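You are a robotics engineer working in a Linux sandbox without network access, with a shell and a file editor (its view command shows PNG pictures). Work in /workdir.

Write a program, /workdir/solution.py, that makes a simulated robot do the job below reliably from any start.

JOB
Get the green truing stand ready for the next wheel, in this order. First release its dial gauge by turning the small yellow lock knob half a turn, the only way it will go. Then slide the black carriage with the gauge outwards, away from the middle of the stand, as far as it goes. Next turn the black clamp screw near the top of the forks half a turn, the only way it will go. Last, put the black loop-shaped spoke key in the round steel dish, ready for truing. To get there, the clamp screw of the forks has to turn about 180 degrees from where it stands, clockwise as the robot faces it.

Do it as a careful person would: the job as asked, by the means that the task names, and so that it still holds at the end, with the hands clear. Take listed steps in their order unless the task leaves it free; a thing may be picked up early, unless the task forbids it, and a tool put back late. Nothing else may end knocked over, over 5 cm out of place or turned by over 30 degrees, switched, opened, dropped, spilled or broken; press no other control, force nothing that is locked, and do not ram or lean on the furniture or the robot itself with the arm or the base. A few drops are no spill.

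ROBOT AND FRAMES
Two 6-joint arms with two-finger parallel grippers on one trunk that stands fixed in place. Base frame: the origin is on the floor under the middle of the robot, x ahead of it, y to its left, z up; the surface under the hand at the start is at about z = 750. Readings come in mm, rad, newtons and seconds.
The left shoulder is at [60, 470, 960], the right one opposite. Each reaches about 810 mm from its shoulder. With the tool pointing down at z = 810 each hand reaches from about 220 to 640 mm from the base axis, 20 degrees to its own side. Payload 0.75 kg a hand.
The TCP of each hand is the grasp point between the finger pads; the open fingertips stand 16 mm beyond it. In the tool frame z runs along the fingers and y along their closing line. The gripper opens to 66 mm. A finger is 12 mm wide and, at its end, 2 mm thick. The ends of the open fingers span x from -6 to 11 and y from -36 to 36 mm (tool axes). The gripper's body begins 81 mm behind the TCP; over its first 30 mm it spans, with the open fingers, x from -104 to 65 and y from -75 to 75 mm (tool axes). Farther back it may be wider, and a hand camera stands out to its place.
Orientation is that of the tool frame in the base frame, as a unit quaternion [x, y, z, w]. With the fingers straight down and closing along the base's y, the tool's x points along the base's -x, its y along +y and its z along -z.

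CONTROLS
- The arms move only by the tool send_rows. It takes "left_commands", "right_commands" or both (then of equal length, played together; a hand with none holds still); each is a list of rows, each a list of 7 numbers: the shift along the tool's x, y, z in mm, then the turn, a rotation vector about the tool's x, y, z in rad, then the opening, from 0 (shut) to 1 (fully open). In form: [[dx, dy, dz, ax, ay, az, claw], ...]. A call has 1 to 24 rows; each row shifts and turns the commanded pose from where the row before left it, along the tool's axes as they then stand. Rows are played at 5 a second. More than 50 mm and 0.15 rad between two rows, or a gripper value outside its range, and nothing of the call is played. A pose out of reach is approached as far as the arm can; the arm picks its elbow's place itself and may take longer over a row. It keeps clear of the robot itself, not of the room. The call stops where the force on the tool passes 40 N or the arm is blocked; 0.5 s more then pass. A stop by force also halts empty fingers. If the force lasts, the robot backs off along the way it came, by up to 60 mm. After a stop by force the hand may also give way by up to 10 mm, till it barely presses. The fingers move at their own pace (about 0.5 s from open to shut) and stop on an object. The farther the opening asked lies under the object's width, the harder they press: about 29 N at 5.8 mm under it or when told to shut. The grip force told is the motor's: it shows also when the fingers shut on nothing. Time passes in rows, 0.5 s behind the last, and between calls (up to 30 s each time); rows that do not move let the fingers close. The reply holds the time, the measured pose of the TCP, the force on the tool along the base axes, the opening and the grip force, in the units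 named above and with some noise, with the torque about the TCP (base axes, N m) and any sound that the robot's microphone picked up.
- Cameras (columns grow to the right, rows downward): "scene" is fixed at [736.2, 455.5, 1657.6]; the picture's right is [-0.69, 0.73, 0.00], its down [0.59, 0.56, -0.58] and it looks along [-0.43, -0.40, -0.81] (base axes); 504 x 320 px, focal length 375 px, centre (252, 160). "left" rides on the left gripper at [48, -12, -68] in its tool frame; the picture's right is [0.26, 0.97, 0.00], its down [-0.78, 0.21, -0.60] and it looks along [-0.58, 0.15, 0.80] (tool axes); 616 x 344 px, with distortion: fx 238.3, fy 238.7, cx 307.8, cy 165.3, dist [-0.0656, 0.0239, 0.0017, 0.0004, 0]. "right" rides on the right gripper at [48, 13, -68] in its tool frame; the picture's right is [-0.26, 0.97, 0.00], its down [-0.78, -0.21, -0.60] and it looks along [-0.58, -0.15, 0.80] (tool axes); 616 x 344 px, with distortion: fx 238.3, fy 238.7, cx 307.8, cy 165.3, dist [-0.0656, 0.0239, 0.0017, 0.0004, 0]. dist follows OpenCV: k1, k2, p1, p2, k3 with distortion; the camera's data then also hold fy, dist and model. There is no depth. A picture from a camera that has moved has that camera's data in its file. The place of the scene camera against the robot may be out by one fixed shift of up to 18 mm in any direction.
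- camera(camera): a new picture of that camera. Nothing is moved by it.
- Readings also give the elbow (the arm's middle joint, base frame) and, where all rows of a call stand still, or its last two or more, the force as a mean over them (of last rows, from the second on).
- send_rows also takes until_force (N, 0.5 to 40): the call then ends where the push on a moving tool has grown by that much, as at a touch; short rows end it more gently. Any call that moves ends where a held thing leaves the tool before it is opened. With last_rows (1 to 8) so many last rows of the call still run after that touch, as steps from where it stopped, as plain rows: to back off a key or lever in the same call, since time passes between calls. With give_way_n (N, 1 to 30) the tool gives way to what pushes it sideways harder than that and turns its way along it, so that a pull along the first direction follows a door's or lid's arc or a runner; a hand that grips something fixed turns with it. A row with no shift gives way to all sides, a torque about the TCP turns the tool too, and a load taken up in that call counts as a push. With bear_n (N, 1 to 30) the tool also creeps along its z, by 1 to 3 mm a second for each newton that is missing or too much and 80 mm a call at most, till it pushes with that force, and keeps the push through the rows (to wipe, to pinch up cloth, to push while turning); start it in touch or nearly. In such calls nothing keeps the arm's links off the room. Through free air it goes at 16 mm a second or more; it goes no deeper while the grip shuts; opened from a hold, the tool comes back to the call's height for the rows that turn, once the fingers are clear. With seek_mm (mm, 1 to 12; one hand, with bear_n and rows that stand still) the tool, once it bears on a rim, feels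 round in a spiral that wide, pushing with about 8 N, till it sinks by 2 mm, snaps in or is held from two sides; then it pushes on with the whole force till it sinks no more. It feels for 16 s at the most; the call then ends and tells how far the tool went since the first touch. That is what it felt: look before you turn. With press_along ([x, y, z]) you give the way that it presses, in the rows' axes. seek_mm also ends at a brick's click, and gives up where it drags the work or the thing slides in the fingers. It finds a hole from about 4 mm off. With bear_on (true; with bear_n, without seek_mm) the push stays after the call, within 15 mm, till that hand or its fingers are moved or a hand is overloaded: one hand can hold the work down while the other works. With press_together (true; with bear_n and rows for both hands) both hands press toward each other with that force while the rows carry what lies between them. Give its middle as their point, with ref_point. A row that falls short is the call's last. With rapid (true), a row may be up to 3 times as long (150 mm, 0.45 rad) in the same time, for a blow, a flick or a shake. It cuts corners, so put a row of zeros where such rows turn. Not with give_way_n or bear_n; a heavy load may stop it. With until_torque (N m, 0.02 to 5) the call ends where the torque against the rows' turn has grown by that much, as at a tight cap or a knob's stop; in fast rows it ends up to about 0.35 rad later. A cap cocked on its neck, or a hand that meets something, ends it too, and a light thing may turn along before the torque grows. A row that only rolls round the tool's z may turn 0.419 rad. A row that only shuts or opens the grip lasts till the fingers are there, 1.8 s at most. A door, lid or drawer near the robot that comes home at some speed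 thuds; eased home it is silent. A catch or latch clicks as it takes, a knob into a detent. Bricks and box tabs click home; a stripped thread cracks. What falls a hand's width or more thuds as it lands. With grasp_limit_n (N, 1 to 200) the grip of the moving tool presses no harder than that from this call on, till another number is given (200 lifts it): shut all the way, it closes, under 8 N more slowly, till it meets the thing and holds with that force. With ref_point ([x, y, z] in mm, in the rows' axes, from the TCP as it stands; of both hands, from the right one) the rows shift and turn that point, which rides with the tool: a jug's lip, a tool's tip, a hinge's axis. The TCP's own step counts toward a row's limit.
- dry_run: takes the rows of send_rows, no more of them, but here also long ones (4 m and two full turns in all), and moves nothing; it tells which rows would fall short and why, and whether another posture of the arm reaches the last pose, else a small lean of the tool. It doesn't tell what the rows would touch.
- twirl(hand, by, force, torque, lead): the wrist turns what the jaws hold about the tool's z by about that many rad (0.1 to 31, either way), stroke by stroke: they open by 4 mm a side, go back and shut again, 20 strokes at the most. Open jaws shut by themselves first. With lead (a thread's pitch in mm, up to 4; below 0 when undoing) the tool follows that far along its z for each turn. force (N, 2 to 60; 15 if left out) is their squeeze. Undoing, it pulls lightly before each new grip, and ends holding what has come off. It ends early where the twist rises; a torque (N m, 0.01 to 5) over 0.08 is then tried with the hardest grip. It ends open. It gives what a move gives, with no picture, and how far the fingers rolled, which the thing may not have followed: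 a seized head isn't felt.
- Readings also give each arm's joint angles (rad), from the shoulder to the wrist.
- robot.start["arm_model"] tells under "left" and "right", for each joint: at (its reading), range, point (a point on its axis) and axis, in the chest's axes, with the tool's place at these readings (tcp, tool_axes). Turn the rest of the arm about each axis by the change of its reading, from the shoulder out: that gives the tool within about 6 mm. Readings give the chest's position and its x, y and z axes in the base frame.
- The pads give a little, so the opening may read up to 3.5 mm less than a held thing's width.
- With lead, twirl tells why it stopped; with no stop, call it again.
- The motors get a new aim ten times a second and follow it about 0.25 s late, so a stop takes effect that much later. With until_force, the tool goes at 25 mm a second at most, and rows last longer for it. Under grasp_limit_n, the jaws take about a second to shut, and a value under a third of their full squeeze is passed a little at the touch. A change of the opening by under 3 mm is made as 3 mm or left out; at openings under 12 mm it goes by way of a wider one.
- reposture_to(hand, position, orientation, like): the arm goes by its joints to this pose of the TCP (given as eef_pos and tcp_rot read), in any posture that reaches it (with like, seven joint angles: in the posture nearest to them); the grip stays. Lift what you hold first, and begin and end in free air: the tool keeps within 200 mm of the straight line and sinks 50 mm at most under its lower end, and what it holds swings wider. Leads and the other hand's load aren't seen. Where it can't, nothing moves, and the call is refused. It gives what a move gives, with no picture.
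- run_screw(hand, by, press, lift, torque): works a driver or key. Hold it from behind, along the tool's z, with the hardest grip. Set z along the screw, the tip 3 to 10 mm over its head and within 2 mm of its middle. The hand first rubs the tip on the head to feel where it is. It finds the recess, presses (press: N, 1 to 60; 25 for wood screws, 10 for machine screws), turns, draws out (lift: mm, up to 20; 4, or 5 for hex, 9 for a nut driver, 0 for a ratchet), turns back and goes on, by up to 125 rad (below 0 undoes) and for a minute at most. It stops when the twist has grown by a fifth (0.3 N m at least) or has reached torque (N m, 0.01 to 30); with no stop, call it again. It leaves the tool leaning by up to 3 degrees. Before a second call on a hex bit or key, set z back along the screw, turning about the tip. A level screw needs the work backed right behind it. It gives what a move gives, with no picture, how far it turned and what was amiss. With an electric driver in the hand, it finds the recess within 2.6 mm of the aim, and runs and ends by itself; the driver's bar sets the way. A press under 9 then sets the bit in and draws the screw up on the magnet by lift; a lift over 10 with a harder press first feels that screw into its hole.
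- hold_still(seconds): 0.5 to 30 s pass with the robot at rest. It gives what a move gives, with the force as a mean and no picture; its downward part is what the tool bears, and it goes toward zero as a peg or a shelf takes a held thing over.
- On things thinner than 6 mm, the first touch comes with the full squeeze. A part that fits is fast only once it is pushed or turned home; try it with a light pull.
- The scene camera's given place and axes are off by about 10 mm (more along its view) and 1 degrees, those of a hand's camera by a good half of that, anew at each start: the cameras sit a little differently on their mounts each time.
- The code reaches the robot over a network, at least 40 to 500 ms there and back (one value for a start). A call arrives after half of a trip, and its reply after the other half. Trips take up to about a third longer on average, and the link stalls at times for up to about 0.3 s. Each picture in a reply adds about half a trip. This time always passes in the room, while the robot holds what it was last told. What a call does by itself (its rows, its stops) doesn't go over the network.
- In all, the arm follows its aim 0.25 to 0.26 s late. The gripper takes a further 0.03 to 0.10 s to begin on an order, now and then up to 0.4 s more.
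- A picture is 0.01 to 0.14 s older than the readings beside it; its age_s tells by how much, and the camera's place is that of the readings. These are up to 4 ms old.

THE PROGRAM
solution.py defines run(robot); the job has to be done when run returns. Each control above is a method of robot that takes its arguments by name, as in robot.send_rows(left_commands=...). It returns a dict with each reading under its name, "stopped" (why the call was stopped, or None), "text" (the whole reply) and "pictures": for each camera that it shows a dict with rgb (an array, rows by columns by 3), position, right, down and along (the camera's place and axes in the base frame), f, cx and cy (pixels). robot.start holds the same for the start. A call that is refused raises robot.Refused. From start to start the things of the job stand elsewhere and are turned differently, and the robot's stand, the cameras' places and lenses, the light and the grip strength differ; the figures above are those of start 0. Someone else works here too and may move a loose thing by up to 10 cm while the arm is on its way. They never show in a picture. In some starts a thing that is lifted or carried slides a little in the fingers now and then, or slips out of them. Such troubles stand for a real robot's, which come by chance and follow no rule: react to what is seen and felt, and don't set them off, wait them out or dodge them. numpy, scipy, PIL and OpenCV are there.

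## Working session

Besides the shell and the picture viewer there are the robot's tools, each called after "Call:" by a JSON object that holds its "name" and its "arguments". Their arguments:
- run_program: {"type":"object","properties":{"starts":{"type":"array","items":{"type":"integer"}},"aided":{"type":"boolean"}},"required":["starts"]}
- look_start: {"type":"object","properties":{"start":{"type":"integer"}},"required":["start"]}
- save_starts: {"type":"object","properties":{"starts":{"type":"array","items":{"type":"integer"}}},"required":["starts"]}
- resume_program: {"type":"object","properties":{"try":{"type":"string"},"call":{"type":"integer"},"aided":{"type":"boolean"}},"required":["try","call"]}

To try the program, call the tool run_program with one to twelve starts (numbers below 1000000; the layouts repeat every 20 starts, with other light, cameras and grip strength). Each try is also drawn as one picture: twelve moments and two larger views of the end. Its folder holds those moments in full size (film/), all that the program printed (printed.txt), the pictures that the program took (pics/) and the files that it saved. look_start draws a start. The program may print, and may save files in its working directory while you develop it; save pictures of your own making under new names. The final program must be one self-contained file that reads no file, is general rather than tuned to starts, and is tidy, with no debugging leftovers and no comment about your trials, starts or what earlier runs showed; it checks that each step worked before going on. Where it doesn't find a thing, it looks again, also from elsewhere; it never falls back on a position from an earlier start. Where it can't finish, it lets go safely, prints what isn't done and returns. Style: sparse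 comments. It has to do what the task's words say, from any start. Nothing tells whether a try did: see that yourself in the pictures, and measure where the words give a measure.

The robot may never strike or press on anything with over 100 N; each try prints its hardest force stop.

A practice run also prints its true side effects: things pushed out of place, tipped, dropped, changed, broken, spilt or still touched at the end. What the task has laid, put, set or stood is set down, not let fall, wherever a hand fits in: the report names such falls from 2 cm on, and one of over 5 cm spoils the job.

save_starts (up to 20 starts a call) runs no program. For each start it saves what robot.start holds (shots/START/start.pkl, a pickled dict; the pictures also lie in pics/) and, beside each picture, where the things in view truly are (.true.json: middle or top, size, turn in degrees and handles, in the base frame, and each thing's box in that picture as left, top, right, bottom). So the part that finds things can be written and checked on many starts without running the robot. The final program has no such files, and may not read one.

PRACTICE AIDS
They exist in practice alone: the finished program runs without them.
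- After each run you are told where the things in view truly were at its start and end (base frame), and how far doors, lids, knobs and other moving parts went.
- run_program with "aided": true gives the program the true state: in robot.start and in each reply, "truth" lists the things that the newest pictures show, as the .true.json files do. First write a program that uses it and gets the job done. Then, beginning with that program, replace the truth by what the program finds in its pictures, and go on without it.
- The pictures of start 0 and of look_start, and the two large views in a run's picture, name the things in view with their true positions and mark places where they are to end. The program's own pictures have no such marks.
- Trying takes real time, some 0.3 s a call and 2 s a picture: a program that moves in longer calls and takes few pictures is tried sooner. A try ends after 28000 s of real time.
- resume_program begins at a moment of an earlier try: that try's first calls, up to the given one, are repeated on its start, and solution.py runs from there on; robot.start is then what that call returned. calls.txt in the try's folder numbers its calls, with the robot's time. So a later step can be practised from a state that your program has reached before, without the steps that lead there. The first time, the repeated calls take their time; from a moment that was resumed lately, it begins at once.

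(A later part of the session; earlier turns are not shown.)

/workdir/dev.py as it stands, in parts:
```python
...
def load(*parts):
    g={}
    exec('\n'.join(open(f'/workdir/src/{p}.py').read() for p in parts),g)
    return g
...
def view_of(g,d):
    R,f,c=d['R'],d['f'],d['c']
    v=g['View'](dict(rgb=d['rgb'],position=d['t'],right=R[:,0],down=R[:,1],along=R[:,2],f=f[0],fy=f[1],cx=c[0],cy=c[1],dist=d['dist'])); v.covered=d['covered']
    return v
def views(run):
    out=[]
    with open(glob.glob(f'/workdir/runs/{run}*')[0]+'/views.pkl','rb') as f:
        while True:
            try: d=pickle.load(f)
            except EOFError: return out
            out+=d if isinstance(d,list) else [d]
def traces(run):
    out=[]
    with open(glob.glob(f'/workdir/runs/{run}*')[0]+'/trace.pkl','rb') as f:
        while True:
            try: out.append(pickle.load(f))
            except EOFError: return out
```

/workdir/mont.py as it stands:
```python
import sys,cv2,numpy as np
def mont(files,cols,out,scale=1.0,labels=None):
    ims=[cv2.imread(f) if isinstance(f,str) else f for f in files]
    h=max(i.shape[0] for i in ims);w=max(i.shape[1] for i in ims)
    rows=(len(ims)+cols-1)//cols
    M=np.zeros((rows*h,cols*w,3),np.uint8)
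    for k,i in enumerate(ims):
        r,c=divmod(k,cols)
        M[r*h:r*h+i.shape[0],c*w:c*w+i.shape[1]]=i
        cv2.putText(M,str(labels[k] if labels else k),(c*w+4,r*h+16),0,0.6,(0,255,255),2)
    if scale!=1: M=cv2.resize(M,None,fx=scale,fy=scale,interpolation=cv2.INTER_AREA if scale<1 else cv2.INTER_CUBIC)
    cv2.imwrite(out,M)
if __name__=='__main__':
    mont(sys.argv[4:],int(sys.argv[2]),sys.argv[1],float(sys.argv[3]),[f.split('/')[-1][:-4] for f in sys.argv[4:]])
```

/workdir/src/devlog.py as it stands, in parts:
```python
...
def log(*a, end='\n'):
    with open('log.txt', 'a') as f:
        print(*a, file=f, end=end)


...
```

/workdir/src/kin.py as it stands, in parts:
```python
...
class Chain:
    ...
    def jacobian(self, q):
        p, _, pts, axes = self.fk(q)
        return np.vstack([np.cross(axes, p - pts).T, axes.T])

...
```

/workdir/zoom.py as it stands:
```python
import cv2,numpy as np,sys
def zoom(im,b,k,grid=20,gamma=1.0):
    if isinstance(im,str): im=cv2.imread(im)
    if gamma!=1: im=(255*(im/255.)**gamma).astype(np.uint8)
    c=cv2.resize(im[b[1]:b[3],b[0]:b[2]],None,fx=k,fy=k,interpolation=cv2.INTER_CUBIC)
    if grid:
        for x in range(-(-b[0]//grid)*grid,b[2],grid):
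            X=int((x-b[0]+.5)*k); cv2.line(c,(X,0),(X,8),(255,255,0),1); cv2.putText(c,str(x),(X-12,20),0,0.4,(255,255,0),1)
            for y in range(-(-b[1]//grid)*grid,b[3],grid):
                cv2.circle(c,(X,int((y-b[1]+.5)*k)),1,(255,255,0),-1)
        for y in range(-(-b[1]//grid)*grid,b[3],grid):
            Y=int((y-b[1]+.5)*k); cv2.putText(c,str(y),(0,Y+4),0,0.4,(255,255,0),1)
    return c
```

Call:
{"name": "run_program", "arguments": {"starts": [7,19,15,13,4,9], "aided": true}}

```text
start 7: the program ran to its end; ended at 77 s after 51 calls; force stops 0; side effects: none; picture: runs/015_start7/film.png
truly, at the start (base frame, mm): lock knob of the gauge middle [431.0, 58.0, 781.0], turned to 180.0 degrees (shut 0.0, open 180.0); gauge carriage middle [431.0, 23.0, 837.0], slid to 0.0 (shut 0.0, open 40.0); clamp screw of the forks middle [395.0, -100.0, 940.0], turned to 0.0 degrees (shut 0.0, open 1080.0); spoke key middle [307.0, 60.0, 754.0], turned -140.0 degrees; steel parts dish middle [555.0, 324.0, 771.0], turned -165.0 degrees; moving fork middle [437.0, -100.0, 954.0], slid to 0.0 (shut 0.0, open 7.0); gauge needle middle [431.0, 32.0, 867.0], turned to -0.0 degrees (shut -5.0, open 600.0); truing stand middle [500.0, -65.0, 879.0], turned 180.0 degrees
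truly, at the end (base frame, mm): lock knob of the gauge middle [431.0, 58.0, 781.0], turned to 180.0 degrees (shut 0.0, open 180.0); gauge carriage middle [431.0, 23.0, 837.0], slid to 0.0 (shut 0.0, open 40.0); clamp screw of the forks middle [395.0, -100.0, 940.0], turned to 0.0 degrees (shut 0.0, open 1080.0); spoke key middle [552.0, 325.0, 768.0], turned -49.0 degrees; steel parts dish middle [555.0, 324.0, 771.0], turned -164.0 degrees; moving fork middle [437.0, -100.0, 954.0], slid to 0.0 (shut 0.0, open 7.0); truing stand middle [500.0, -65.0, 879.0], turned 180.0 degrees; spoke 2 anticlockwise of the valve hole middle [627.0, -517.0, 862.0], turned to -0.0 degrees (shut 0.0, open 25.0); spoke 4 anticlockwise of the valve hole middle [628.0, -533.0, 867.0], turned to -0.0 degrees (shut 0.0, open 25.0); spoke 28 anticlockwise of the valve hole middle [653.0, -461.0, 846.0], turned to -0.0 degrees (shut 0.0, open 25.0); spoke 1 anticlockwise of the valve hole middle [633.0, -481.0, 825.0], turned to -0.0 degrees (shut 0.0, open 25.0)
truly, parts that move: lock knob of the gauge turns from 0 (shut) to 180 (open) degrees: 180 at the start, 180 to 180 on the way, 180 at the end; gauge carriage slides from 0 (shut) to 40 (open) mm: 0 at the start, 0 to 0 on the way, 0 at the end; clamp screw of the forks turns from 0 (shut) to 1080 (open) degrees: 0 at the start, 0 to 0 on the way, 0 at the end; moving fork slides from 0 (shut) to 7 (open) mm: 0 at the start, 0 to 0 on the way, 0 at the end; gauge needle turns from -5 (shut) to 600 (open) degrees: -0 at the start, -0 to -0 on the way, -0 at the end; spoke 2 anticlockwise of the valve hole turns from 0 (shut) to 25 (open) degrees: -0 at the start, -0 to -0 on the way, -0 at the end; spoke 4 anticlockwise of the valve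 hole turns from 0 (shut) to 25 (open) degrees: -0 at the start, -0 to -0 on the way, -0 at the end; spoke 28 anticlockwise of the valve hole turns from 0 (shut) to 25 (open) degrees: -0 at the start, -0 to -0 on the way, -0 at the end

start 19: the program ran to its end; ended at 92 s after 52 calls; force stops 0; side effects: none; picture: runs/015_start19/film.png
truly, at the start (base frame, mm): lock knob of the gauge middle [481.0, 8.0, 781.0], turned to 180.0 degrees (shut 0.0, open 180.0); gauge carriage middle [481.0, -27.0, 837.0], slid to 0.0 (shut 0.0, open 40.0); clamp screw of the forks middle [445.0, -150.0, 940.0], turned to 0.0 degrees (shut 0.0, open 1080.0); spoke key middle [424.0, 148.0, 754.0], turned -96.0 degrees; steel parts dish middle [562.0, 141.0, 771.0], turned 7.0 degrees; moving fork middle [487.0, -150.0, 954.0], slid to 0.0 (shut 0.0, open 7.0); gauge plunger middle [533.0, -29.0, 863.0], slid to -0.0 (shut 0.0, open 8.0); truing stand middle [550.0, -115.0, 879.0], turned 180.0 degrees
truly, at the end (base frame, mm): lock knob of the gauge middle [481.0, 8.0, 781.0], turned to 180.0 degrees (shut 0.0, open 180.0); gauge carriage middle [481.0, -27.0, 837.0], slid to 0.0 (shut 0.0, open 40.0); clamp screw of the forks middle [445.0, -150.0, 940.0], turned to 0.0 degrees (shut 0.0, open 1080.0); spoke key middle [557.0, 143.0, 768.0], turned -60.0 degrees; steel parts dish middle [562.0, 141.0, 771.0], turned 7.0 degrees; moving fork middle [487.0, -150.0, 954.0], slid to 0.0 (shut 0.0, open 7.0); truing stand middle [550.0, -115.0, 879.0], turned 180.0 degrees; gauge plunger middle [533.0, -29.0, 863.0], slid to -0.0 (shut 0.0, open 8.0)
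truly, parts that move: lock knob of the gauge turns from 0 (shut) to 180 (open) degrees: 180 at the start, 180 to 180 on the way, 180 at the end; gauge carriage slides from 0 (shut) to 40 (open) mm: 0 at the start, 0 to 0 on the way, 0 at the end; clamp screw of the forks turns from 0 (shut) to 1080 (open) degrees: 0 at the start, 0 to 0 on the way, 0 at the end; moving fork slides from 0 (shut) to 7 (open) mm: 0 at the start, 0 to 0 on the way, 0 at the end; gauge plunger slides from 0 (shut) to 8 (open) mm: -0 at the start, -0 to -0 on the way, -0 at the end; gauge needle turns from -5 (shut) to 600 (open) degrees: -0 at the start, -0 to -0 on the way, -0 at the end

start 15: the program ran to its end; ended at 152 s after 100 calls; force stops 0; side effects: none; picture: runs/015_start15/film.png
truly, at the start (base frame, mm): lock knob of the gauge middle [431.0, 58.0, 781.0], turned to 180.0 degrees (shut 0.0, open 180.0); gauge carriage middle [431.0, 23.0, 837.0], slid to 0.0 (shut 0.0, open 40.0); clamp screw of the forks middle [395.0, -100.0, 940.0], turned to 0.0 degrees (shut 0.0, open 1080.0); spoke key middle [234.0, 114.0, 754.0], turned -123.0 degrees; steel parts dish middle [576.0, 283.0, 771.0], turned -69.0 degrees; moving fork middle [437.0, -100.0, 954.0], slid to 0.0 (shut 0.0, open 7.0); gauge plunger middle [483.0, 21.0, 863.0], slid to -0.0 (shut 0.0, open 8.0); truing stand middle [500.0, -65.0, 879.0], turned 180.0 degrees
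truly, at the end (base frame, mm): lock knob of the gauge middle [431.0, 58.0, 781.0], turned to 180.0 degrees (shut 0.0, open 180.0); gauge carriage middle [431.0, 23.0, 837.0], slid to 0.0 (shut 0.0, open 40.0); clamp screw of the forks middle [395.0, -100.0, 940.0], turned to 0.0 degrees (shut 0.0, open 1080.0); spoke key middle [579.0, 282.0, 768.0], turned -45.0 degrees; steel parts dish middle [576.0, 283.0, 771.0], turned -69.0 degrees; moving fork middle [437.0, -100.0, 954.0], slid to 0.0 (shut 0.0, open 7.0); gauge plunger middle [483.0, 21.0, 863.0], slid to -0.0 (shut 0.0, open 8.0); truing stand middle [500.0, -65.0, 879.0], turned 180.0 degrees; spoke 2 anticlockwise of the valve hole middle [627.0, -517.0, 862.0], turned to -0.0 degrees (shut 0.0, open 25.0)
truly, parts that move: lock knob of the gauge turns from 0 (shut) to 180 (open) degrees: 180 at the start, 180 to 180 on the way, 180 at the end; gauge carriage slides from 0 (shut) to 40 (open) mm: 0 at the start, 0 to 0 on the way, 0 at the end; clamp screw of the forks turns from 0 (shut) to 1080 (open) degrees: 0 at the start, 0 to 0 on the way, 0 at the end; moving fork slides from 0 (shut) to 7 (open) mm: 0 at the start, 0 to 0 on the way, 0 at the end; gauge plunger slides from 0 (shut) to 8 (open) mm: -0 at the start, -0 to -0 on the way, -0 at the end; gauge needle turns from -5 (shut) to 600 (open) degrees: -0 at the start, -0 to -0 on the way, -0 at the end; spoke 2 anticlockwise of the valve hole turns from 0 (shut) to 25 (open) degrees: -0 at the start, -0 to -0 on the way, -0 at the end

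start 13: the program ran to its end; ended at 182 s after 127 calls; force stops 0; side effects: none; picture: runs/015_start13/film.png
truly, at the start (base frame, mm): lock knob of the gauge middle [481.0, 58.0, 781.0], turned to 180.0 degrees (shut 0.0, open 180.0); gauge carriage middle [481.0, 23.0, 837.0], slid to 0.0 (shut 0.0, open 40.0); clamp screw of the forks middle [445.0, -100.0, 940.0], turned to 0.0 degrees (shut 0.0, open 1080.0); spoke key middle [533.0, 168.0, 754.0], turned 45.0 degrees; steel parts dish middle [619.0, 308.0, 771.0], turned 86.0 degrees; moving fork middle [487.0, -100.0, 954.0], slid to 0.0 (shut 0.0, open 7.0); gauge plunger middle [533.0, 21.0, 863.0], slid to -0.0 (shut 0.0, open 8.0); truing stand middle [550.0, -65.0, 879.0], turned 180.0 degrees
truly, at the end (base frame, mm): lock knob of the gauge middle [481.0, 58.0, 781.0], turned to 180.0 degrees (shut 0.0, open 180.0); gauge carriage middle [481.0, 23.0, 837.0], slid to 0.0 (shut 0.0, open 40.0); clamp screw of the forks middle [445.0, -100.0, 940.0], turned to 0.0 degrees (shut 0.0, open 1080.0); spoke key middle [614.0, 304.0, 768.0], turned 125.0 degrees; steel parts dish middle [619.0, 308.0, 771.0], turned 86.0 degrees; moving fork middle [487.0, -100.0, 954.0], slid to 0.0 (shut 0.0, open 7.0); gauge needle middle [481.0, 32.0, 867.0], turned to -0.0 degrees (shut -5.0, open 600.0)
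truly, parts that move: lock knob of the gauge turns from 0 (shut) to 180 (open) degrees: 180 at the start, 180 to 180 on the way, 180 at the end; gauge carriage slides from 0 (shut) to 40 (open) mm: 0 at the start, 0 to 0 on the way, 0 at the end; clamp screw of the forks turns from 0 (shut) to 1080 (open) degrees: 0 at the start, 0 to 0 on the way, 0 at the end; moving fork slides from 0 (shut) to 7 (open) mm: 0 at the start, 0 to 0 on the way, 0 at the end; gauge plunger slides from 0 (shut) to 8 (open) mm: -0 at the start, -0 to -0 on the way, -0 at the end; gauge needle turns from -5 (shut) to 600 (open) degrees: -0 at the start, -0 to -0 on the way, -0 at the end
Stopped, as the spoke key was not found. Not done: put the spoke key in the dish.

start 4: the program ran to its end; ended at 98 s after 58 calls; force stops 0; side effects: none; picture: runs/015_start4/film.png
truly, at the start (base frame, mm): lock knob of the gauge middle [431.0, 8.0, 781.0], turned to 180.0 degrees (shut 0.0, open 180.0); gauge carriage middle [431.0, -27.0, 837.0], slid to 0.0 (shut 0.0, open 40.0); clamp screw of the forks middle [395.0, -150.0, 940.0], turned to 0.0 degrees (shut 0.0, open 1080.0); spoke key middle [463.0, 119.0, 754.0], turned -80.0 degrees; steel parts dish middle [531.0, 264.0, 771.0], turned 60.0 degrees; moving fork middle [437.0, -150.0, 954.0], slid to 0.0 (shut 0.0, open 7.0); gauge needle middle [431.0, -18.0, 867.0], turned to -0.0 degrees (shut -5.0, open 600.0); gauge plunger middle [483.0, -29.0, 863.0], slid to -0.0 (shut 0.0, open 8.0); truing stand middle [500.0, -115.0, 879.0], turned 180.0 degrees
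truly, at the end (base frame, mm): lock knob of the gauge middle [431.0, 8.0, 781.0], turned to 180.0 degrees (shut 0.0, open 180.0); gauge carriage middle [431.0, -27.0, 837.0], slid to 0.0 (shut 0.0, open 40.0); clamp screw of the forks middle [395.0, -150.0, 940.0], turned to 0.0 degrees (shut 0.0, open 1080.0); spoke key middle [532.0, 264.0, 768.0], turned -83.0 degrees; steel parts dish middle [531.0, 264.0, 771.0], turned 60.0 degrees; moving fork middle [437.0, -150.0, 954.0], slid to 0.0 (shut 0.0, open 7.0); truing stand middle [500.0, -115.0, 879.0], turned 180.0 degrees
truly, parts that move: lock knob of the gauge turns from 0 (shut) to 180 (open) degrees: 180 at the start, 180 to 180 on the way, 180 at the end; gauge carriage slides from 0 (shut) to 40 (open) mm: 0 at the start, 0 to 0 on the way, 0 at the end; clamp screw of the forks turns from 0 (shut) to 1080 (open) degrees: 0 at the start, 0 to 0 on the way, 0 at the end; moving fork slides from 0 (shut) to 7 (open) mm: 0 at the start, 0 to 0 on the way, 0 at the end; gauge needle turns from -5 (shut) to 600 (open) degrees: -0 at the start, -0 to -0 on the way, -0 at the end; gauge plunger slides from 0 (shut) to 8 (open) mm: -0 at the start, -0 to -0 on the way, -0 at the end

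start 9: the program ran to its end; ended at 90 s after 64 calls; force stops 0; side effects: none; picture: runs/015_start9/film.png
truly, at the start (base frame, mm): lock knob of the gauge middle [431.0, 8.0, 781.0], turned to 180.0 degrees (shut 0.0, open 180.0); gauge carriage middle [431.0, -27.0, 837.0], slid to 0.0 (shut 0.0, open 40.0); clamp screw of the forks middle [395.0, -150.0, 940.0], turned to 0.0 degrees (shut 0.0, open 1080.0); spoke key middle [235.0, 120.0, 754.0], turned 28.0 degrees; steel parts dish middle [480.0, 295.0, 771.0], turned 107.0 degrees; moving fork middle [437.0, -150.0, 954.0], slid to 0.0 (shut 0.0, open 7.0); gauge needle middle [431.0, -18.0, 867.0], turned to -0.0 degrees (shut -5.0, open 600.0); gauge plunger middle [483.0, -29.0, 863.0], slid to -0.0 (shut 0.0, open 8.0); truing stand middle [500.0, -115.0, 879.0], turned 180.0 degrees
truly, at the end (base frame, mm): lock knob of the gauge middle [431.0, 8.0, 781.0], turned to 180.0 degrees (shut 0.0, open 180.0); gauge carriage middle [431.0, -27.0, 837.0], slid to 0.0 (shut 0.0, open 40.0); clamp screw of the forks middle [395.0, -150.0, 940.0], turned to 0.0 degrees (shut 0.0, open 1080.0); spoke key middle [478.0, 293.0, 768.0], turned 9.0 degrees; steel parts dish middle [480.0, 295.0, 771.0], turned 107.0 degrees; moving fork middle [437.0, -150.0, 954.0], slid to 0.0 (shut 0.0, open 7.0); truing stand middle [500.0, -115.0, 879.0], turned 180.0 degrees
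truly, parts that move: lock knob of the gauge turns from 0 (shut) to 180 (open) degrees: 180 at the start, 180 to 180 on the way, 180 at the end; gauge carriage slides from 0 (shut) to 40 (open) mm: 0 at the start, 0 to 0 on the way, 0 at the end; clamp screw of the forks turns from 0 (shut) to 1080 (open) degrees: 0 at the start, 0 to 0 on the way, 0 at the end; moving fork slides from 0 (shut) to 7 (open) mm: 0 at the start, 0 to 0 on the way, 0 at the end; gauge needle turns from -5 (shut) to 600 (open) degrees: -0 at the start, -0 to -0 on the way, -0 at the end; gauge plunger slides from 0 (shut) to 8 (open) mm: -0 at the start, -0 to -0 on the way, -0 at the end
```

```bash
cd /workdir; for s in 13 15; do echo "=== $s"; grep -v "down\|carried" runs/015_start$s/log.txt | cut -c1-120 | head -36; done; grep -h "shut\|release" runs/015*/log.txt; for s in 7 19 4 9; do tail -n1 runs/015_start$s/log.txt; done
```

```text
=== 13
left mount 0.56 [ 38.4 -11.4 -68.7] [ 49.3 -12.3 -67.2]
right mount 0.53 [ 53.6  13.3 -71.6] [ 48.7  12.5 -67.4]
stand [562.6 -57.1 750. ] [558.2 -77.  750. ] [ 0.1 -0.7]
== put the spoke key in the dish
  look at [615. 302. 750.]
    spot Dish 0.99 0.74 [617.5 316.2 750. ] -0 [-0.3  0.9 -4.8] [ 0.8  0.3 -0. ]
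    not spotted
  look at [530. 166. 750.]
    spot Key 0.86 0.54 [535.8 173.9 750. ] 47 [-0.3  0.9 -4.6] [0.8 0.2 0. ]
pick (array([-6. , 18.3,  0. ]), 3.141592653589793, 10) -100.87366033033878
    spot Key 0.75 0.48 [536.  173.9 750. ] 46 [-0.2  0.9 -5.1] [0.8 0.2 0. ]
    spot Key 0.74 0.47 [536.1 174.  750. ] 48 [-0.1  0.9 -5. ] [0.8 0.1 0. ]
  shut lag [-1  2 -3] F [0 0 4] 4 w 5.8
  lifted [-1.5 -0.3 10.4] lag [ 7 -1 22] F [  0  -1 -10] 10 w 5.8
    spot Dish 0.53 0.72 [618.3 309.8 750. ] 0 [ 0.2  1.  -3.1] [ 1.  -0.2  0. ]
  release lag [-2  2 -3] F [2 0 5] 5 w 5.0
  look at [618.3 309.8 750. ]
    spot Dish 0.97 0.79 [618.1 317.6 750. ] 0 [ 0.   1.3 -5.9] [ 1.2 -0.   0. ]
    spot Key 0.54 0.00 [612.1 315.2 750. ] 143     not spotted
  look at [611.3 290.7 750. ]
    spot Key 0.50 0.01 [629.4 314.5 750. ] 38     not spotted
  look at [604. 294. 750.]
    spot Key 0.55 0.02 [617.6 313.1 750. ] 150     not spotted
  look at [376. 280. 750.]
    not spotted
  look at [330. 300. 750.]
    not spotted
  look at [290. 130. 750.]
    not spotted
  look at [450. 180. 750.]
    not spotted
  look at [570. 200. 750.]
    not spotted
  look at [540. 350. 750.]
    spot Key 0.53 0.00 [624. 318. 750.] 142     not spotted
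  look at [420. 430. 750.]
=== 15
left mount 0.55 [ 45.1 -11.5 -71.6] [ 46.1 -11.6 -67.4]
right mount 0.54 [ 48.2   8.6 -66.8] [ 46.6  13.6 -67.3]
stand [483.6 -58.6 750. ] [504.4 -51.1 750. ] [-0.9  3.3]
== put the spoke key in the dish
  look at [558. 263. 750.]
    spot Dish 0.96 0.47 [575.3 293.  750. ] -0 [ 0.  -0.6  1.6] [-0.5 -0.  -0. ]
    not spotted
  look at [262.  82. 750.]
    spot Key 0.80 0.59 [249.5 130.8 750. ] -127 [ 0.  -0.6  0.6] [-0.5 -0.   0. ]
    spot Key 0.82 0.59 [246.3 130.3 750. ] -128 [ 0.1 -0.8  0.9] [-0.6 -0.1 -0. ]
pick (array([ -6. , -18.3,   0. ]), 0.0, 0) -67.04571199294922
    spot Key 0.83 0.61 [242.1 124.  750. ] -128 [ 0.2 -0.9  0.8] [-0.7 -0.1 -0. ]
    spot Key 0.82 0.57 [240.4 121.4 750. ] -129 [ 0.2 -0.9  0.4] [-0.8 -0.2 -0. ]
  look at [575.3 293.  750. ]
    spot Dish 0.97 0.55 [575.2 290.4 750. ] -0 [ 0.6 -2.4 -1. ] [-1.9 -0.5 -0. ]
    not spotted
  look at [233.1 134.7 750. ]
    spot Key 0.79 0.60 [248.4 124.9 750. ] -128 [ 0.6 -2.5 -0.7] [-2.  -0.5 -0. ]
pick (array([ -6. , -18.3,   0. ]), 0.0, 0) -66.89459959388923
    spot Key 0.85 0.61 [244.1 120.3 750. ] -127 [ 0.7 -2.6 -0.6] [-2.1 -0.6 -0. ]
    spot Key 0.84 0.61 [242.5 118.7 750. ] -128 [ 0.7 -2.7 -1. ] [-2.1 -0.6 -0. ]
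  look at [575.2 290.4 750. ]
    spot Dish 0.97 0.67 [577.8 284.3 750. ] -0 [ 1.6 -4.3 -3.2] [-3.4 -1.2 -0. ]
    not spotted
  look at [232.4 133.7 750. ]
    spot Key 0.79 0.55 [252.  118.2 750. ] -123 [ 1.5 -4.4 -4. ] [-3.5 -1.2 -0. ]
pick (array([ -6. , -18.3,   0. ]), 0.0, 0) -61.71780844894126
    spot Key 0.87 0.63 [246.8 117.  750. ] -128 [ 1.6 -4.4 -2.6] [-3.6 -1.3 -0. ]
    spot Key 0.85 0.57 [244.5 115.3 750. ] -126 [ 1.5 -4.5 -1.9] [-3.6 -1.2 -0. ]
  shut lag [-5  2 -4] F [-4  7  0] 8 w 4.8
  lifted [ 1.8 -0.2 17.8] lag [-6  1  5] F [  6 -12 -10] 17 w 4.8
    spot Dish 0.60 0.73 [578.3 278.7 750. ] 0 [ 0.6 -6.  -1.4] [-4.8 -0.5  0. ]
  release lag [-3  2 -5] F [-21   8   1] 23 w 4.8
  look at [578.3 278.7 750. ]
    spot Dish 0.95 0.69 [577.5 277.2 750. ] 0 [ 1.  -6.5 -3.7] [-5.2 -0.8  0. ]
    spot Key 0.59 0.28 [580.8 273.5 750. ] -59 [ 1.  -6.5 -3.7] [-5.2 -0.8  0. ]
  shut lag [-1  2 -3] F [0 0 4] 4 w 5.8
  release lag [-2  2 -3] F [2 0 5] 5 w 5.0
  shut lag [-5  2 -4] F [-4  7  0] 8 w 4.8
  release lag [-3  2 -5] F [-21   8   1] 23 w 4.8
  shut lag [1 1 0] F [-2  2  1] 3 w 4.7
  release lag [ 0  2 -3] F [-15  10   2] 18 w 4.7
  shut lag [ 1  1 -3] F [-11   9   2] 14 w 4.8
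  release lag [1 0 0] F [-7  4  3] 9 w 4.8
  shut lag [-1  0 -2] F [0 0 4] 4 w 4.8
  release lag [-1  2 -2] F [-13   5   4] 14 w 4.8
  shut lag [ 0 -2 -1] F [-1  4  0] 4 w 4.6
  release lag [ 2  0 -1] F [-4  2 -2] 5 w 4.6
    spot Key 0.66 0.36 [553.3 328.3 750. ] -59 [ 2.2  1.3 -5. ] [ 1.1 -1.9  0. ]
    spot Key 0.73 0.24 [558.1 141.8 750. ] -60 [ 2.6 -1.9 -2.3] [-1.8 -2.5  0. ]
    spot Key 0.70 0.39 [529.  260.1 750. ] -84 [-0.1  0.9 -4.9] [0.7 0.1 0. ]
    spot Key 0.65 0.25 [475.8 290.3 750. ] 7 [  0.1  -0.6 -13.3] [-0.5 -0.  -0. ]
```

```bash
cd /workdir && sed -n 10,24p runs/015_start15/log.txt | cut -c1-100; cat > t31.py <<'E'
from dev import *
g=load('kin','cam','fit','hand','stand','find')
ims=[];lab=[]
for run in sys.argv[1:]:
    V=[d for d in views(run) if d['tag']=='spot' and 'level' in d['finder']]
    A=[d for d in V if d['truth'].get('spoke key',{'centre':[0,0,0]})['centre'][2]>760]
    for d in (V[0],A[0]):
        v=view_of(g,d);P=g['Plan'](v,18,d['near'],62,0.65);r=P.rgb
        n=lambda a:cv2.cvtColor((255*np.clip((a-np.percentile(a,1))/(np.percentile(a,99)-np.percentile(a,1)),0,1)).astype(np.uint8),cv2.COLOR_GRAY2BGR)
        ims+=[np.clip(r[...,::-1]*1.2,0,255).astype(np.uint8)]+([n(np.log(r[...,0]/r[...,2]))] if d is A[0] else []);lab+=[run[9:]]*(1+(d is A[0]))
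mont(ims,6,'v/a.png',1,lab)
E
python t31.py 015_start13 015_start15 015_start7 015_start19 015_start4 015_start9
```

```text
    spot Key 0.82 0.59 [246.3 130.3 750. ] -128 [ 0.1 -0.8  0.9] [-0.6 -0.1 -0. ]
pick (array([ -6. , -18.3,   0. ]), 0.0, 0) -67.04571199294922
    spot Key 0.83 0.61 [242.1 124.  750. ] -128 [ 0.2 -0.9  0.8] [-0.7 -0.1 -0. ]
    spot Key 0.82 0.57 [240.4 121.4 750. ] -129 [ 0.2 -0.9  0.4] [-0.8 -0.2 -0. ]
  down [ 4.  -1.2  8.8] lag [-5  1 -5] F [-7 11  3] 13 w 24.1
  down [ 3.3 -1.8  8.3] lag [-8  2 -4] F [ 3 -3  2] 5 w 24.1
  look at [575.3 293.  750. ]
    spot Dish 0.97 0.55 [575.2 290.4 750. ] -0 [ 0.6 -2.4 -1. ] [-1.9 -0.5 -0. ]
    not spotted
  look at [233.1 134.7 750. ]
    spot Key 0.79 0.60 [248.4 124.9 750. ] -128 [ 0.6 -2.5 -0.7] [-2.  -0.5 -0. ]
pick (array([ -6. , -18.3,   0. ]), 0.0, 0) -66.89459959388923
    spot Key 0.85 0.61 [244.1 120.3 750. ] -127 [ 0.7 -2.6 -0.6] [-2.1 -0.6 -0. ]
    spot Key 0.84 0.61 [242.5 118.7 750. ] -128 [ 0.7 -2.7 -1. ] [-2.1 -0.6 -0. ]
  down [ 4.2 -8.4 11.8] lag [-6  0 -8] F [-5 11  4] 13 w 23.9
```

View /workdir/v/a.png

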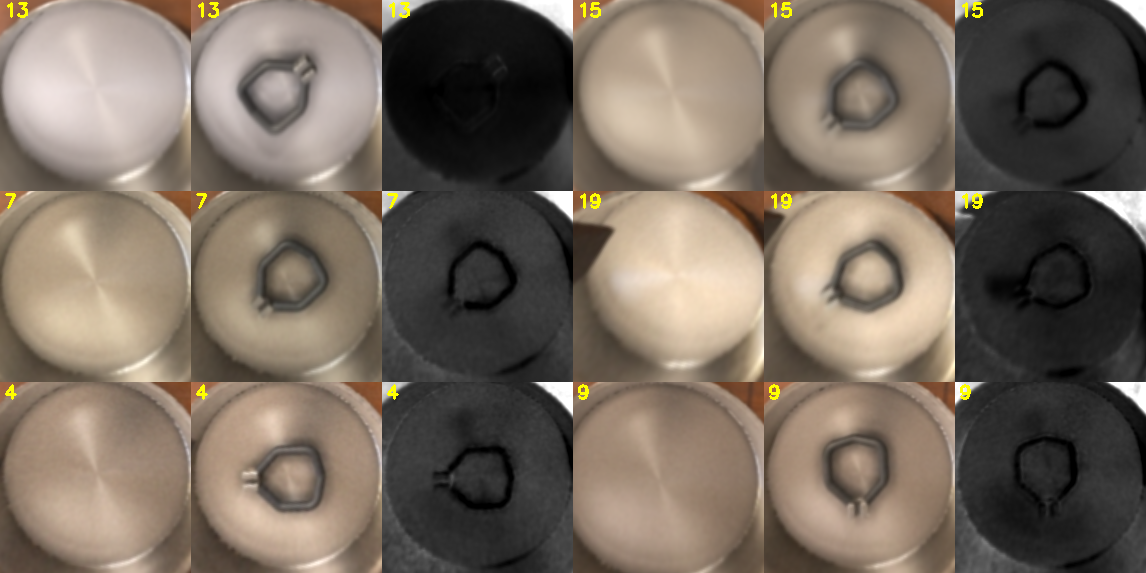

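```bash
cd /workdir && cat > t32.py <<'E'
from dev import *
g=load('kin','cam','fit','hand','stand','find','arm')
np.set_printoptions(precision=1,suppress=True,linewidth=200)
run,s,a,b=sys.argv[1],sys.argv[2],int(sys.argv[3]),int(sys.argv[4])
st=pickle.load(open(f'shots/{int(s)%20}/start.pkl','rb'))
T=traces(run)
for i,t in list(enumerate(T))[a:b]:
    ch=g['Chain'](st,t['hand']);J=ch.jacobian(t['q']);lag=g['damped_inverse'](J)@g['gap'](t['read'],t['aim'])
    n=t['note'];dq=(t['q']-T[i-1]['q'])[ch.live]
    print(i,t['rows'],t['read'][0].round(),'lag',(1000*lag).round().astype(int),'dq',(1000*dq).round().astype(int),'need',(1000*n['need']).round().astype(int) if n else '','F',t['F'].round().astype(int))
E
python t32.py 015_start15 15 6 44; head -3 runs/015_start15/calls.txt; sed -n 22,26p runs/015_start15/calls.txt | cut -c1-300
```

```text
6 6 [232. 139. 807.] lag [  8  16  10   9 -12   1] dq [ 13  75   2   8 -72  14] need [ 18  79   7   7 -81  14] F [2 2 6]
7 3 [232. 137. 806.] lag [ 12   1  18  10 -16   0] dq [  3   0   3  -5 -17   4] need [  6   0  12  -1 -21  -1] F [ 6 -7  3]
8 2 [232. 137. 806.] lag [ 16   0  25  10 -17  -1] dq [ 0  0  0  0 -2  0] need [ 4  0  7  1 -2 -1] F [ 6 -5  3]
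9 3 [230. 137. 806.] lag [ 11   1  25  10 -17  -9] dq [5 0 2 0 0 7] need  F [1 0 2]
10 6 [227. 138. 773.] lag [ 10  10  19  12 -19 -15] dq [  7  82   7   0 -73   0] need [  6  86   3   1 -76  -5] F [0 0 6]
11 3 [228. 135. 773.] lag [  8   1  22  13 -15 -13] dq [  0   0   2   2 -18  -9] need [ -1   0   2   2 -13  -7] F [ 2 -4  3]
12 2 [232. 135. 773.] lag [ 7 10  7 12 -9 -4] dq [-10   7 -16   0  19  10] need [-2  8 -3  2  6  2] F [-7 11  3]
13 2 [231. 134. 773.] lag [ 14   1  20   8 -19  -4] dq [ 2  0  2  3 -7 -5] need [  9   0  13  -1 -13  -6] F [ 3 -3  2]
14 2 [233. 136. 773.] lag [ 6  1  6  8 -6 -9] dq [-4  0 -2 -7  6  5] need [0 0 0 0 0 0] F [-5  9 -1]
15 7 [237. 137. 918.] lag [ 10 -28  13   1 -13   3] dq [ -10 -275 -159    2  462   -5] need  F [  0  -1 -10]
16 3 [238. 137. 919.] lag [ 11 -26  15   5 -15   2] dq [ 0 -2 -3 -2  4  0] need  F [-1 -2 -9]
17 18 [532. 308. 931.] lag [  3  -3  27 -10 -22  -1] dq [-754  363 -611    7  220 1134] need  F [-19   6  -3]
18 16 [219. 177. 926.] lag [ 16 -27  33   4 -24   5] dq [ 748 -496  764  -12 -227   -3] need  F [  8 -13   0]
19 10 [239. 141. 922.] lag [ 7  8 11  3 -9 -3] dq [   -1   115  -139     2     0 -1147] need  F [-8 12 -2]
20 12 [239. 138. 839.] lag [ 10   7  26   6 -17  -5] dq [   3  156   92   -4 -238    4] need [   7  156  105    1 -243    0] F [ 2 -1  7]
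21 2 [236. 142. 836.] lag [ 11   2  28   9 -19  -5] dq [ 2  1 13  0 -3 -2] need [ 3  0 13  3 -6 -2] F [ 2 -2  5]
22 6 [231. 138. 808.] lag [ 15  16  20   6 -17   6] dq [ 12  60  22  11 -93  28] need [ 17  69  17   6 -92  34] F [1 0 6]
23 3 [234. 132. 808.] lag [ 13  11  15   4 -21  -1] dq [  7  10 -21 -12   0  16] need [ 5  8 -5 -4 -2  6] F [-4 12  2]
24 3 [231. 137. 808.] lag [ 12   2  23  10 -16  -7] dq [ 0  0  2  0 26 -4] need [-1  0 10  6  6 -7] F [1 1 0]
25 3 [230. 137. 807.] lag [ 12   2  23   5 -18  -3] dq [ 0  2  0  5  0 -3] need  F [0 0 0]
26 6 [230. 134. 777.] lag [ 12  11  30   5 -28   1] dq [  4  70  14   0 -99 -16] need [   4   76   19   -1 -110  -11] F [ 0 -1  6]
27 3 [229. 135. 774.] lag [ 12   1  33   3 -32   5] dq [  0   0  12   0 -19   2] need [  0   0  15   1 -24   2] F [ 3 -6  2]
28 3 [233. 127. 778.] lag [ 12  14  13   4 -28   6] dq [  0   2 -19   0  -5   0] need [ 1  8 -3 -1 -1  3] F [-5 11  4]
29 4 [229. 135. 777.] lag [ 12   1  21   2 -17   6] dq [ 0  0  5  0 34  1] need [ 0  0 14  1 16  1] F [-1  0 -1]
30 2 [232. 136. 778.] lag [  6   0  12  11 -14  -3] dq [-6  0 -5 -5 11  4] need [0 0 0 0 0 0] F [-5  6 -2]
31 7 [234. 136. 916.] lag [  5 -32   9   3  -1  -1] dq [  -3 -255 -157    0  436   -7] need  F [ 0 -1 -9]
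32 3 [235. 137. 918.] lag [  5 -30  11   7  -7   0] dq [ 0 -2 -4 -4  7  0] need  F [ 0 -2 -9]
33 18 [531. 307. 930.] lag [  1  -2  17 -11 -15   2] dq [-756  344 -588    0  185 1134] need  F [-20   6  -3]
34 16 [215. 179. 928.] lag [ 10 -17  22   8 -17  -3] dq [ 747 -501  763    4 -209   -1] need  F [  8 -13  -2]
35 9 [241. 134. 925.] lag [ 6  6 13  4 -9 -6] dq [   -5   145  -183     1    17 -1058] need  F [-6 12 -2]
36 12 [241. 133. 843.] lag [ 12   4  34   8 -24  -3] dq [   2  150   87   -1 -221   -7] need [   7  147  109    2 -238   -3] F [ 2 -2  6]
37 2 [237. 137. 838.] lag [ 15   2  29   2 -22   7] dq [  1   0  23   8 -13  -2] need [  5   0  16   4 -11   3] F [ 2 -4  4]
38 5 [232. 135. 808.] lag [ 12   9  25   0 -18   3] dq [  20   56   35  -12 -103  -63] need [  16   59   32  -12 -100  -60] F [2 0 5]
39 3 [231. 136. 806.] lag [ 11   8  21   2 -13  -1] dq [ 0  0  5 -3 -8  2] need  F [ 2 -2  6]
40 5 [229. 134. 776.] lag [  8  11  21   8 -20   3] dq [  3  78   0   7 -72  35] need [  1  81   1  12 -79  34] F [-1  4  5]
41 2 [232. 135. 773.] lag [  5   7  23   8 -24  -3] dq [-9  9  0  3 -9  7] need [ -2   5   1   3 -13   5] F [-3  6  6]
42 2 [234. 134. 772.] lag [ 13  10  24   6 -20  -1] dq [  0   2   0  -9 -15  -5] need [  8   5   2  -2 -13  -4] F [ 2 -2  5]
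43 2 [231. 134. 770.] lag [ 12  13  22  13 -16  -7] dq [ 9  1  5  0 -2  9] need [8 6 1 9 1 1] F [ 1 -1  6]
1 4.1 s send_rows
2 4.2 s camera
3 7.7 s send_rows
22 33.2 s send_rows
23 34.2 s send_rows
24 36.1 s send_rows
25 37.5 s send_rows
26 41.7 s send_rows
```

```bash
cd /workdir && cat > t33.py <<'E'
from dev import *
g=load('kin','cam','fit','hand','stand','find','arm')
for run in sys.argv[1:]:
    s=int(run.split('start')[1]);st=pickle.load(open(f'shots/{s%20}/start.pkl','rb'));T=traces(run)
    for hand in('left','right'):
        H=[t for t in T if t['hand']==hand];ch=g['Chain'](st,hand)
        if len(H)<10: continue
        L=np.array([g['damped_inverse'](ch.jacobian(t['q']))@g['gap'](t['read'],t['aim']) for t in H])[1:]*1000
        D=np.diff([t['q'][ch.live] for t in H],axis=0)*1000
        ok=np.array([t['note'] is not None and not t['note']['held'] for t in H])[1:]
        out=''
        for j in range(6):
            f=lambda m:'%3.0f±%-2.0f'%(np.median(L[m,j]),1.48*np.median(np.abs(L[m,j]-np.median(L[m,j])))) if m.sum()>1 else '   -  '
            out+=' |'+f(ok&(D[:,j]<-6))+f(ok&(D[:,j]>6))
        print('%-12s'%run,hand[0],out)
E
python t33.py 012_start23 012_start27 012_start39 014_start17 014_start7 014_start15 015_start15 015_start13 015_start4 015_start9 015_start19
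```

```text
Traceback (most recent call last):
  File "/workdir/t33.py", line 4, in <module>
    s=int(run.split('start')[1]);st=pickle.load(open(f'shots/{s%20}/start.pkl','rb'));T=traces(run)
                                                                                        ~~~~~~^^^^^
  File "/workdir/dev.py", line 65, in traces
    with open(glob.glob(f'/workdir/runs/{run}*')[0]+'/trace.pkl','rb') as f:
         ~~~~^^^^^^^^^^^^^^^^^^^^^^^^^^^^^^^^^^^^^^^^^^^^^^^^^^^^^^^^^
FileNotFoundError: [Errno 2] No such file or directory: '/workdir/runs/012_start23/trace.pkl'
```

```bash
cd /workdir && python t33.py 013_start39 014_start17 014_start7 014_start15 015_start15 015_start13 015_start4 015_start9 015_start19
```

```text
013_start39  l  | -1±1   2±3  |-35±5   8±3  | -5±4  10±6  | -3±5   1±7  | -7±7   2±5  | -2±10  3±7 
014_start17  l  | -4±1   2±2  |-22±1   8±3  | -6±2  11±2  |-19±12-27±12 |-12±4   1±4  | 21±11 26±22
014_start7   l  | -3±3  -0±2  |-28±2  10±3  |-10±7   7±4  | -5±8   2±4  |-11±6  -1±5  | -7±5  -1±7 
014_start15  l  | -4±3  42±4  | 20±5  11±10 |245±11206±6  | 17±8  12±6  |-197±9 -182±24 |-38±8 -28±21
015_start15  l  |  3±2  11±4  |-28±0   9±3  | 15±6  28±6  | -9±3   4±4  |-20±5 -15±7  |  1±4   4±6 
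015_start13  l  | -1±2   2±1  |-40±2   7±2  | -4±4   6±3  |-12±3  -5±2  | -2±5   0±0  | -1±9   5±3 
015_start4   l  | -2±2    -   |-42±1   6±4  |  3±2  11±5  | -6±2  -3±4  |-12±6  -7±7  | -0±3   6±5 
015_start9   l  | -3±2   6±0  |-14±1  16±2  | -4±2   6±1  |-15±5  -9±5  | -9±6  -7±2  |  2±5   5±8 
015_start19  l  | -3±1   2±2  |-32±1   9±5  | -4±7   2±5  | -8±2  -6±3  | -9±4  -4±3  |  0±3   3±2 
```

```bash
cd /workdir && python t32.py 015_start15 15 0 6; python - <<'E'
from dev import *
np.set_printoptions(precision=0,suppress=True,linewidth=200)
T=traces('014_start15')
for i,t in enumerate(T):
    if t['rows']>7: print(i,t['hand'],t['rows'],t['aim'][0],t['aim'][0]-t['read'][0],(t['q']*100).round())
    if i>75: break
E
ls runs/014_start15; cat runs/014_start15/printed.txt | head
```

```text
0 8 [ 290. -319. 1067.] lag [ 1 -9 -1 -4  1 -1] dq [  9 -20 -25   3  43   5] need  F [10  7  6]
1 14 [513. 280. 928.] lag [ -2   4   5  -5 -14  -4] dq [-180  784 -560    2 -227 -573] need  F [-16   7   1]
2 15 [244. 126. 914.] lag [  8 -28   7   5  -2   7] dq [ 688 -291  508  -14 -192   -6] need  F [  9 -15  -2]
3 5 [226. 173. 919.] lag [ -4 -21   7   6  -9  -5] dq [ -18 -154  194    0  -38    8] need  F [  6 -14  -2]
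4 10 [234. 146. 917.] lag [-1  8 -2  5 -4 -6] dq [   16    70   -84     0   -10 -1153] need  F [-6 11 -1]
5 12 [235. 144. 835.] lag [ 0 12  3 10  3 -9] dq [  -2  155   94   -1 -248   -4] need [  -1  160   92    4 -242   -5] F [ 2 -2  6]
0 right 8 [ 290. -320. 1070.] [-0. -1.  3.] [ 58. -27.   0. 183.   0. 159.  58.]
1 left 13 [505. 285. 925.] [ 2.  0. -6.] [ 39.  47.   0. 134.   1. 134.   0.]
2 left 13 [256. 229. 923.] [-3. -0.  6.] [ 88.  -2.   0. 209.  -0. 109.  -1.]
4 left 9 [199. 201. 923.] [ 0. -1. -2.] [109.  -8.   0. 213.  -0. 109.   1.]
5 left 10 [233. 144. 914.] [ 2. -1. -3.] [ 109.   13.    0.  190.   -1.  111. -114.]
6 left 14 [233. 148. 817.] [-2.  2. -6.] [ 108.   33.    0.  199.   -0.   86. -117.]
20 left 10 [287. 187. 822.] [-1.  2. -7.] [  90.   29.    0.  202.   -0.   84. -110.]
21 left 9 [343. 210. 818.] [  0.   1. -10.] [  75.   35.    0.  192.   -1.   88. -102.]
22 left 8 [394. 228. 813.] [-0.  1. -8.] [ 63.  44.   0. 179.  -1.  93. -91.]
23 left 9 [449. 247. 816.] [ 1.  1. -7.] [ 52.  52.   0. 164.   0.  99. -79.]
24 left 9 [505. 267. 816.] [ 0.  3. -8.] [ 44.  64.   0. 142.  -1. 109. -65.]
25 left 9 [559. 288. 817.] [ 2.  3. -9.] [ 36.  77.   0. 118.  -0. 120. -49.]
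27 left 13 [268. 226. 924.] [-1. -1.  1.] [ 86.  -0.   0. 205.  -1. 112.   0.]
28 left 12 [505. 286. 924.] [ 0.  4. -6.] [ 40.  48.   0. 132.  -0. 134.   0.]
29 left 12 [281. 331. 924.] [-0.  0.  1.] [ 56. -19.   0. 226.  -0. 109.   1.]
30 left 9 [258. 178. 924.] [ 1. -1. -4.] [ 98.   7.   0. 194.  -1. 113.   1.]
31 left 9 [404. 215. 924.] [ 2.  1. -5.] [ 65.  30.   0. 161.  -1. 124.   0.]
33 left 8 [484. 365. 924.] [-0.  2.  5.] [ 25.  36.   0. 155.  -0. 126.   0.]
34 left 8 [363. 437. 924.] [-0.  4.  0.] [ 12.  -5.   0. 210.  -0. 111.   1.]
35 left 18 [227.  73. 924.] [-1. -1. -5.] [118.  31.   0. 160.  -1. 124.   1.]
39 left 16 [ 290.  320. 1070.] [-1.  4. -2.] [ 59. -26.   0. 181.  -0. 160.  58.]
40 left 13 [505. 285. 925.] [ 3.  2. -9.] [ 40.  46.   0. 134.   0. 133.   0.]
41 left 12 [281. 331. 923.] [-2.  3. -2.] [ 57. -19.   0. 225.  -0. 110.   1.]
42 left 9 [257. 178. 923.] [-0. -1. -6.] [ 98.   7.   0. 194.  -1. 114.   1.]
45 left 13 [221.  98. 818.] [ -2.   2. -10.] [116.  41.   0. 182.   0.  93. -16.]
58 left 9 [195.  82. 783.] [-39.  31. -66.] [118.  48.   0. 161.  -0. 104. -17.]
61 left 18 [522. 313. 924.] [-13.   5. -67.] [ 32.  50.   0. 108.   2. 153.   6.]
62 left 17 [212. 104. 926.] [-36.  26. -69.] [113.  24.   0. 147.  -2. 140.   3.]
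65 left 24 [178. 177. 764.] [-35.  38. -70.] [114.  32.   0. 195.  -2.  95. -14.]
66 left 17 [225.  66. 804.] [-39.  29. -71.] [114.  42.   0. 163.  -2.  91. -15.]
67 left 20 [174. 183. 791.] [-34.  34. -55.] [114.  33.   0. 189.   0. 112. -15.]
68 left 19 [226.  62. 824.] [-39.  27. -71.] [114.  39.   0. 162.  -4.  94. -15.]
69 left 16 [185. 155. 771.] [-35.  32. -55.] [114.  36.   0. 191.  -2.  91. -10.]
70 left 11 [210.  98. 817.] [-36.  32. -69.] [114.  39.   0. 162.  -1. 111. -15.]
71 left 13 [186. 158. 771.] [-36.  33. -54.] [114.  37.   0. 190.  -1.  93. -15.]
72 left 16 [224.  61. 822.] [-41.  27. -71.] [114.  39.   0. 162.  -2.  92. -10.]
75 left 18 [518. 318. 926.] [-15.   4. -68.] [ 31.  47.   0. 112.   2. 151.   5.]
76 left 17 [241.  86. 926.] [-36.  22. -67.] [109.  33.   0. 134.  -3. 143.   4.]
calls.txt
film
film.png
log.txt
pics
printed.txt
solution.py
trace.pkl
views.pkl
Stopped, as the steel dish was not found. Not done: put the spoke key in the dish.
```

```bash
cd /workdir && python t32.py 014_start15 15 44 62; sed -n 56,100p runs/014_start15/log.txt | grep -v "^  File\|^    [a-z~]*(\|~~" | cut -c1-120 | tail -32
```

```text
44 3 [229.  99. 918.] lag [  2  10   6  16  -9 -11] dq [  38  187 -224   -3   40 -157] need  F [-5 13 -2]
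45 13 [224.  95. 828.] lag [ -4  20  10  17 -16 -17] dq [   7  157  100   14 -251   -5] need [   3  167  103   16 -255  -11] F [0 1 6]
46 2 [225.  96. 824.] lag [ -7  16  18  19 -20 -21] dq [ -2   9   3   0 -13  -2] need [ -6   6  11   2 -17  -7] F [ 0 -3  7]
47 6 [221.  93. 790.] lag [  5  24  11  19 -23 -14] dq [ 13  76   7   0 -80 -16] need [ 15  85   0   0 -84  -9] F [2 1 6]
48 2 [222.  89. 789.] lag [  6  24   2  19 -24 -12] dq [ 1  7 -8  0 -5 21] need [ 3  7 -6  0 -5  6] F [-3 12  5]
49 4 [224.  88. 783.] lag [ 14  46   9   5 -45 -19] dq [  0  18  -6 -11 -18  -7] need [ 10  42  -1  -4 -36 -12] F [-2 12  5]
50 3 [223.  88. 782.] lag [ 23  63  20  10 -67 -24] dq [0 3 0 0 0 0] need [  9  23   4   7 -20  -7] F [-1 12  5]
51 3 [223.  88. 782.] lag [ 31  77  35  15 -90 -26] dq [ 0  0 -1  0  0 -1] need [  9  21   5   6 -20  -6] F [-3 11  4]
52 3 [223.  87. 782.] lag [  39   87   57   18 -115  -29] dq [0 0 0 0 0 0] need [  9  20   6   6 -20  -5] F [-3 11  4]
53 3 [223.  87. 782.] lag [  45   91   84   20 -140  -30] dq [0 0 0 0 0 0] need [  9  20   6   6 -20  -5] F [-2 10  4]
54 3 [223.  87. 782.] lag [  50   89  117   21 -164  -32] dq [0 0 0 0 0 0] need [  9  20   6   6 -20  -5] F [-1  9  5]
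55 3 [223.  87. 782.] lag [  54   80  155   21 -188  -33] dq [2 2 0 0 0 0] need [  9  20   7   6 -20  -5] F [-1  9  4]
56 3 [224.  87. 782.] lag [  56   63  201   19 -209  -36] dq [ 0  0 -2  0  0  0] need [  9  19   7   6 -20  -5] F [0 8 5]
57 6 [220.  88. 795.] lag [  49   24  204   23 -202  -38] dq [  9 -49  33  -5 -10   3] need [  9   0  11   6 -10  -5] F [  8 -15  -8]
58 9 [234.  51. 849.] lag [  44   11  234   22 -198  -38] dq [   0    4 -230    9  234   -7] need [ -1  21 -28  11  40  -6] F [-5 12  0]
59 6 [271.  28. 977.] lag [  44 -111  357   11 -229  -23] dq [ -47  -26 -410  -11  419   23] need  F [ 0 -1 -8]
60 3 [272.  28. 981.] lag [  44 -114  375   16 -242  -25] dq [ -2   0 -13  -5  12   3] need  F [-1  0 -6]
61 18 [536. 307. 991.] lag [  12  -22  259  -34 -195  -59] dq [-812   45 -108   44   61  196] need  F [-21   6  -7]
    spot Dish 0.91 0.46 [576.4 293.  750. ] -0 [ 0.5 -0.6  1.9] [-0.5 -0.4 -0. ]
    not spotted
  look at [330. 300. 750.]
    not spotted
  look at [290. 130. 750.]
    spot Key 0.66 0.45 [238.5 104.4 750. ] -81 [ 0.6 -0.7  1.7] [-0.6 -0.5  0. ]
    spot Key 0.90 0.60 [244.2  98.5 750. ] -75 [ 0.6 -0.8  2.1] [-0.7 -0.5  0. ]
pick (array([ -6. , -18.3,   0. ]), 0.0, 0) -11.540107165362596
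    spot Key 0.87 0.59 [239.6  90.6 750. ] -77 [ 0.5 -1.   0.9] [-0.8 -0.4  0. ]
    spot Key 0.69 0.45 [237.3  87.6 750. ] -77 [ 0.4 -1.1  1. ] [-0.8 -0.3  0. ]
  down [ 1.5 -0.2 30.6] lag [-40  33 -55] F [  8 -15  -8] 18 w 23.9
  down [ 15.7 -37.1  84.8] lag [-39  31 -66] F [-5 12  0] 13 w 24.1
  look at [576.4 293.  750. ]
    spot Dish 0.93 0.53 [572.2 298.7 750. ] 0 [-0.1 -1.3 -1.3] [-1.   0.1  0. ]
    not spotted
  look at [234.3  49.8 750. ]
    spot Key 0.57 0.46 [250.9 101.2 750. ] -75 [-0.1 -1.3 -1.4] [-1.   0.1  0. ]
    spot Key 0.87 0.58 [246.5 103.5 750. ] -74 [-0.  -1.3 -0.9] [-1.  0.  0.]
pick (array([ -6. , -18.3,   0. ]), 0.0, 0) -11.36017225830661
    not spotted
  look at [572.2 298.7 750. ]
    spot Dish 0.91 0.52 [571.5 298.1 750. ] -0 [-0.1 -1.5 -0.8] [-1.2  0.1  0. ]
    not spotted
  look at [265.1  32.4 750. ]
    not spotted
  look at [330. 300. 750.]
    not spotted
  look at [290. 130. 750.]
    spot Key 0.64 0.47 [242.7 106.7 750. ] -74 [-0.1 -1.5 -0.6] [-1.2  0.1  0. ]
    spot Key 0.91 0.58 [246.9 102.3 750. ] -74 [-0.1 -1.5 -0.2] [-1.2  0.1  0. ]
pick (array([ -6. , -18.3,   0. ]), 0.0, 0) -11.403013640700053
    not spotted
```

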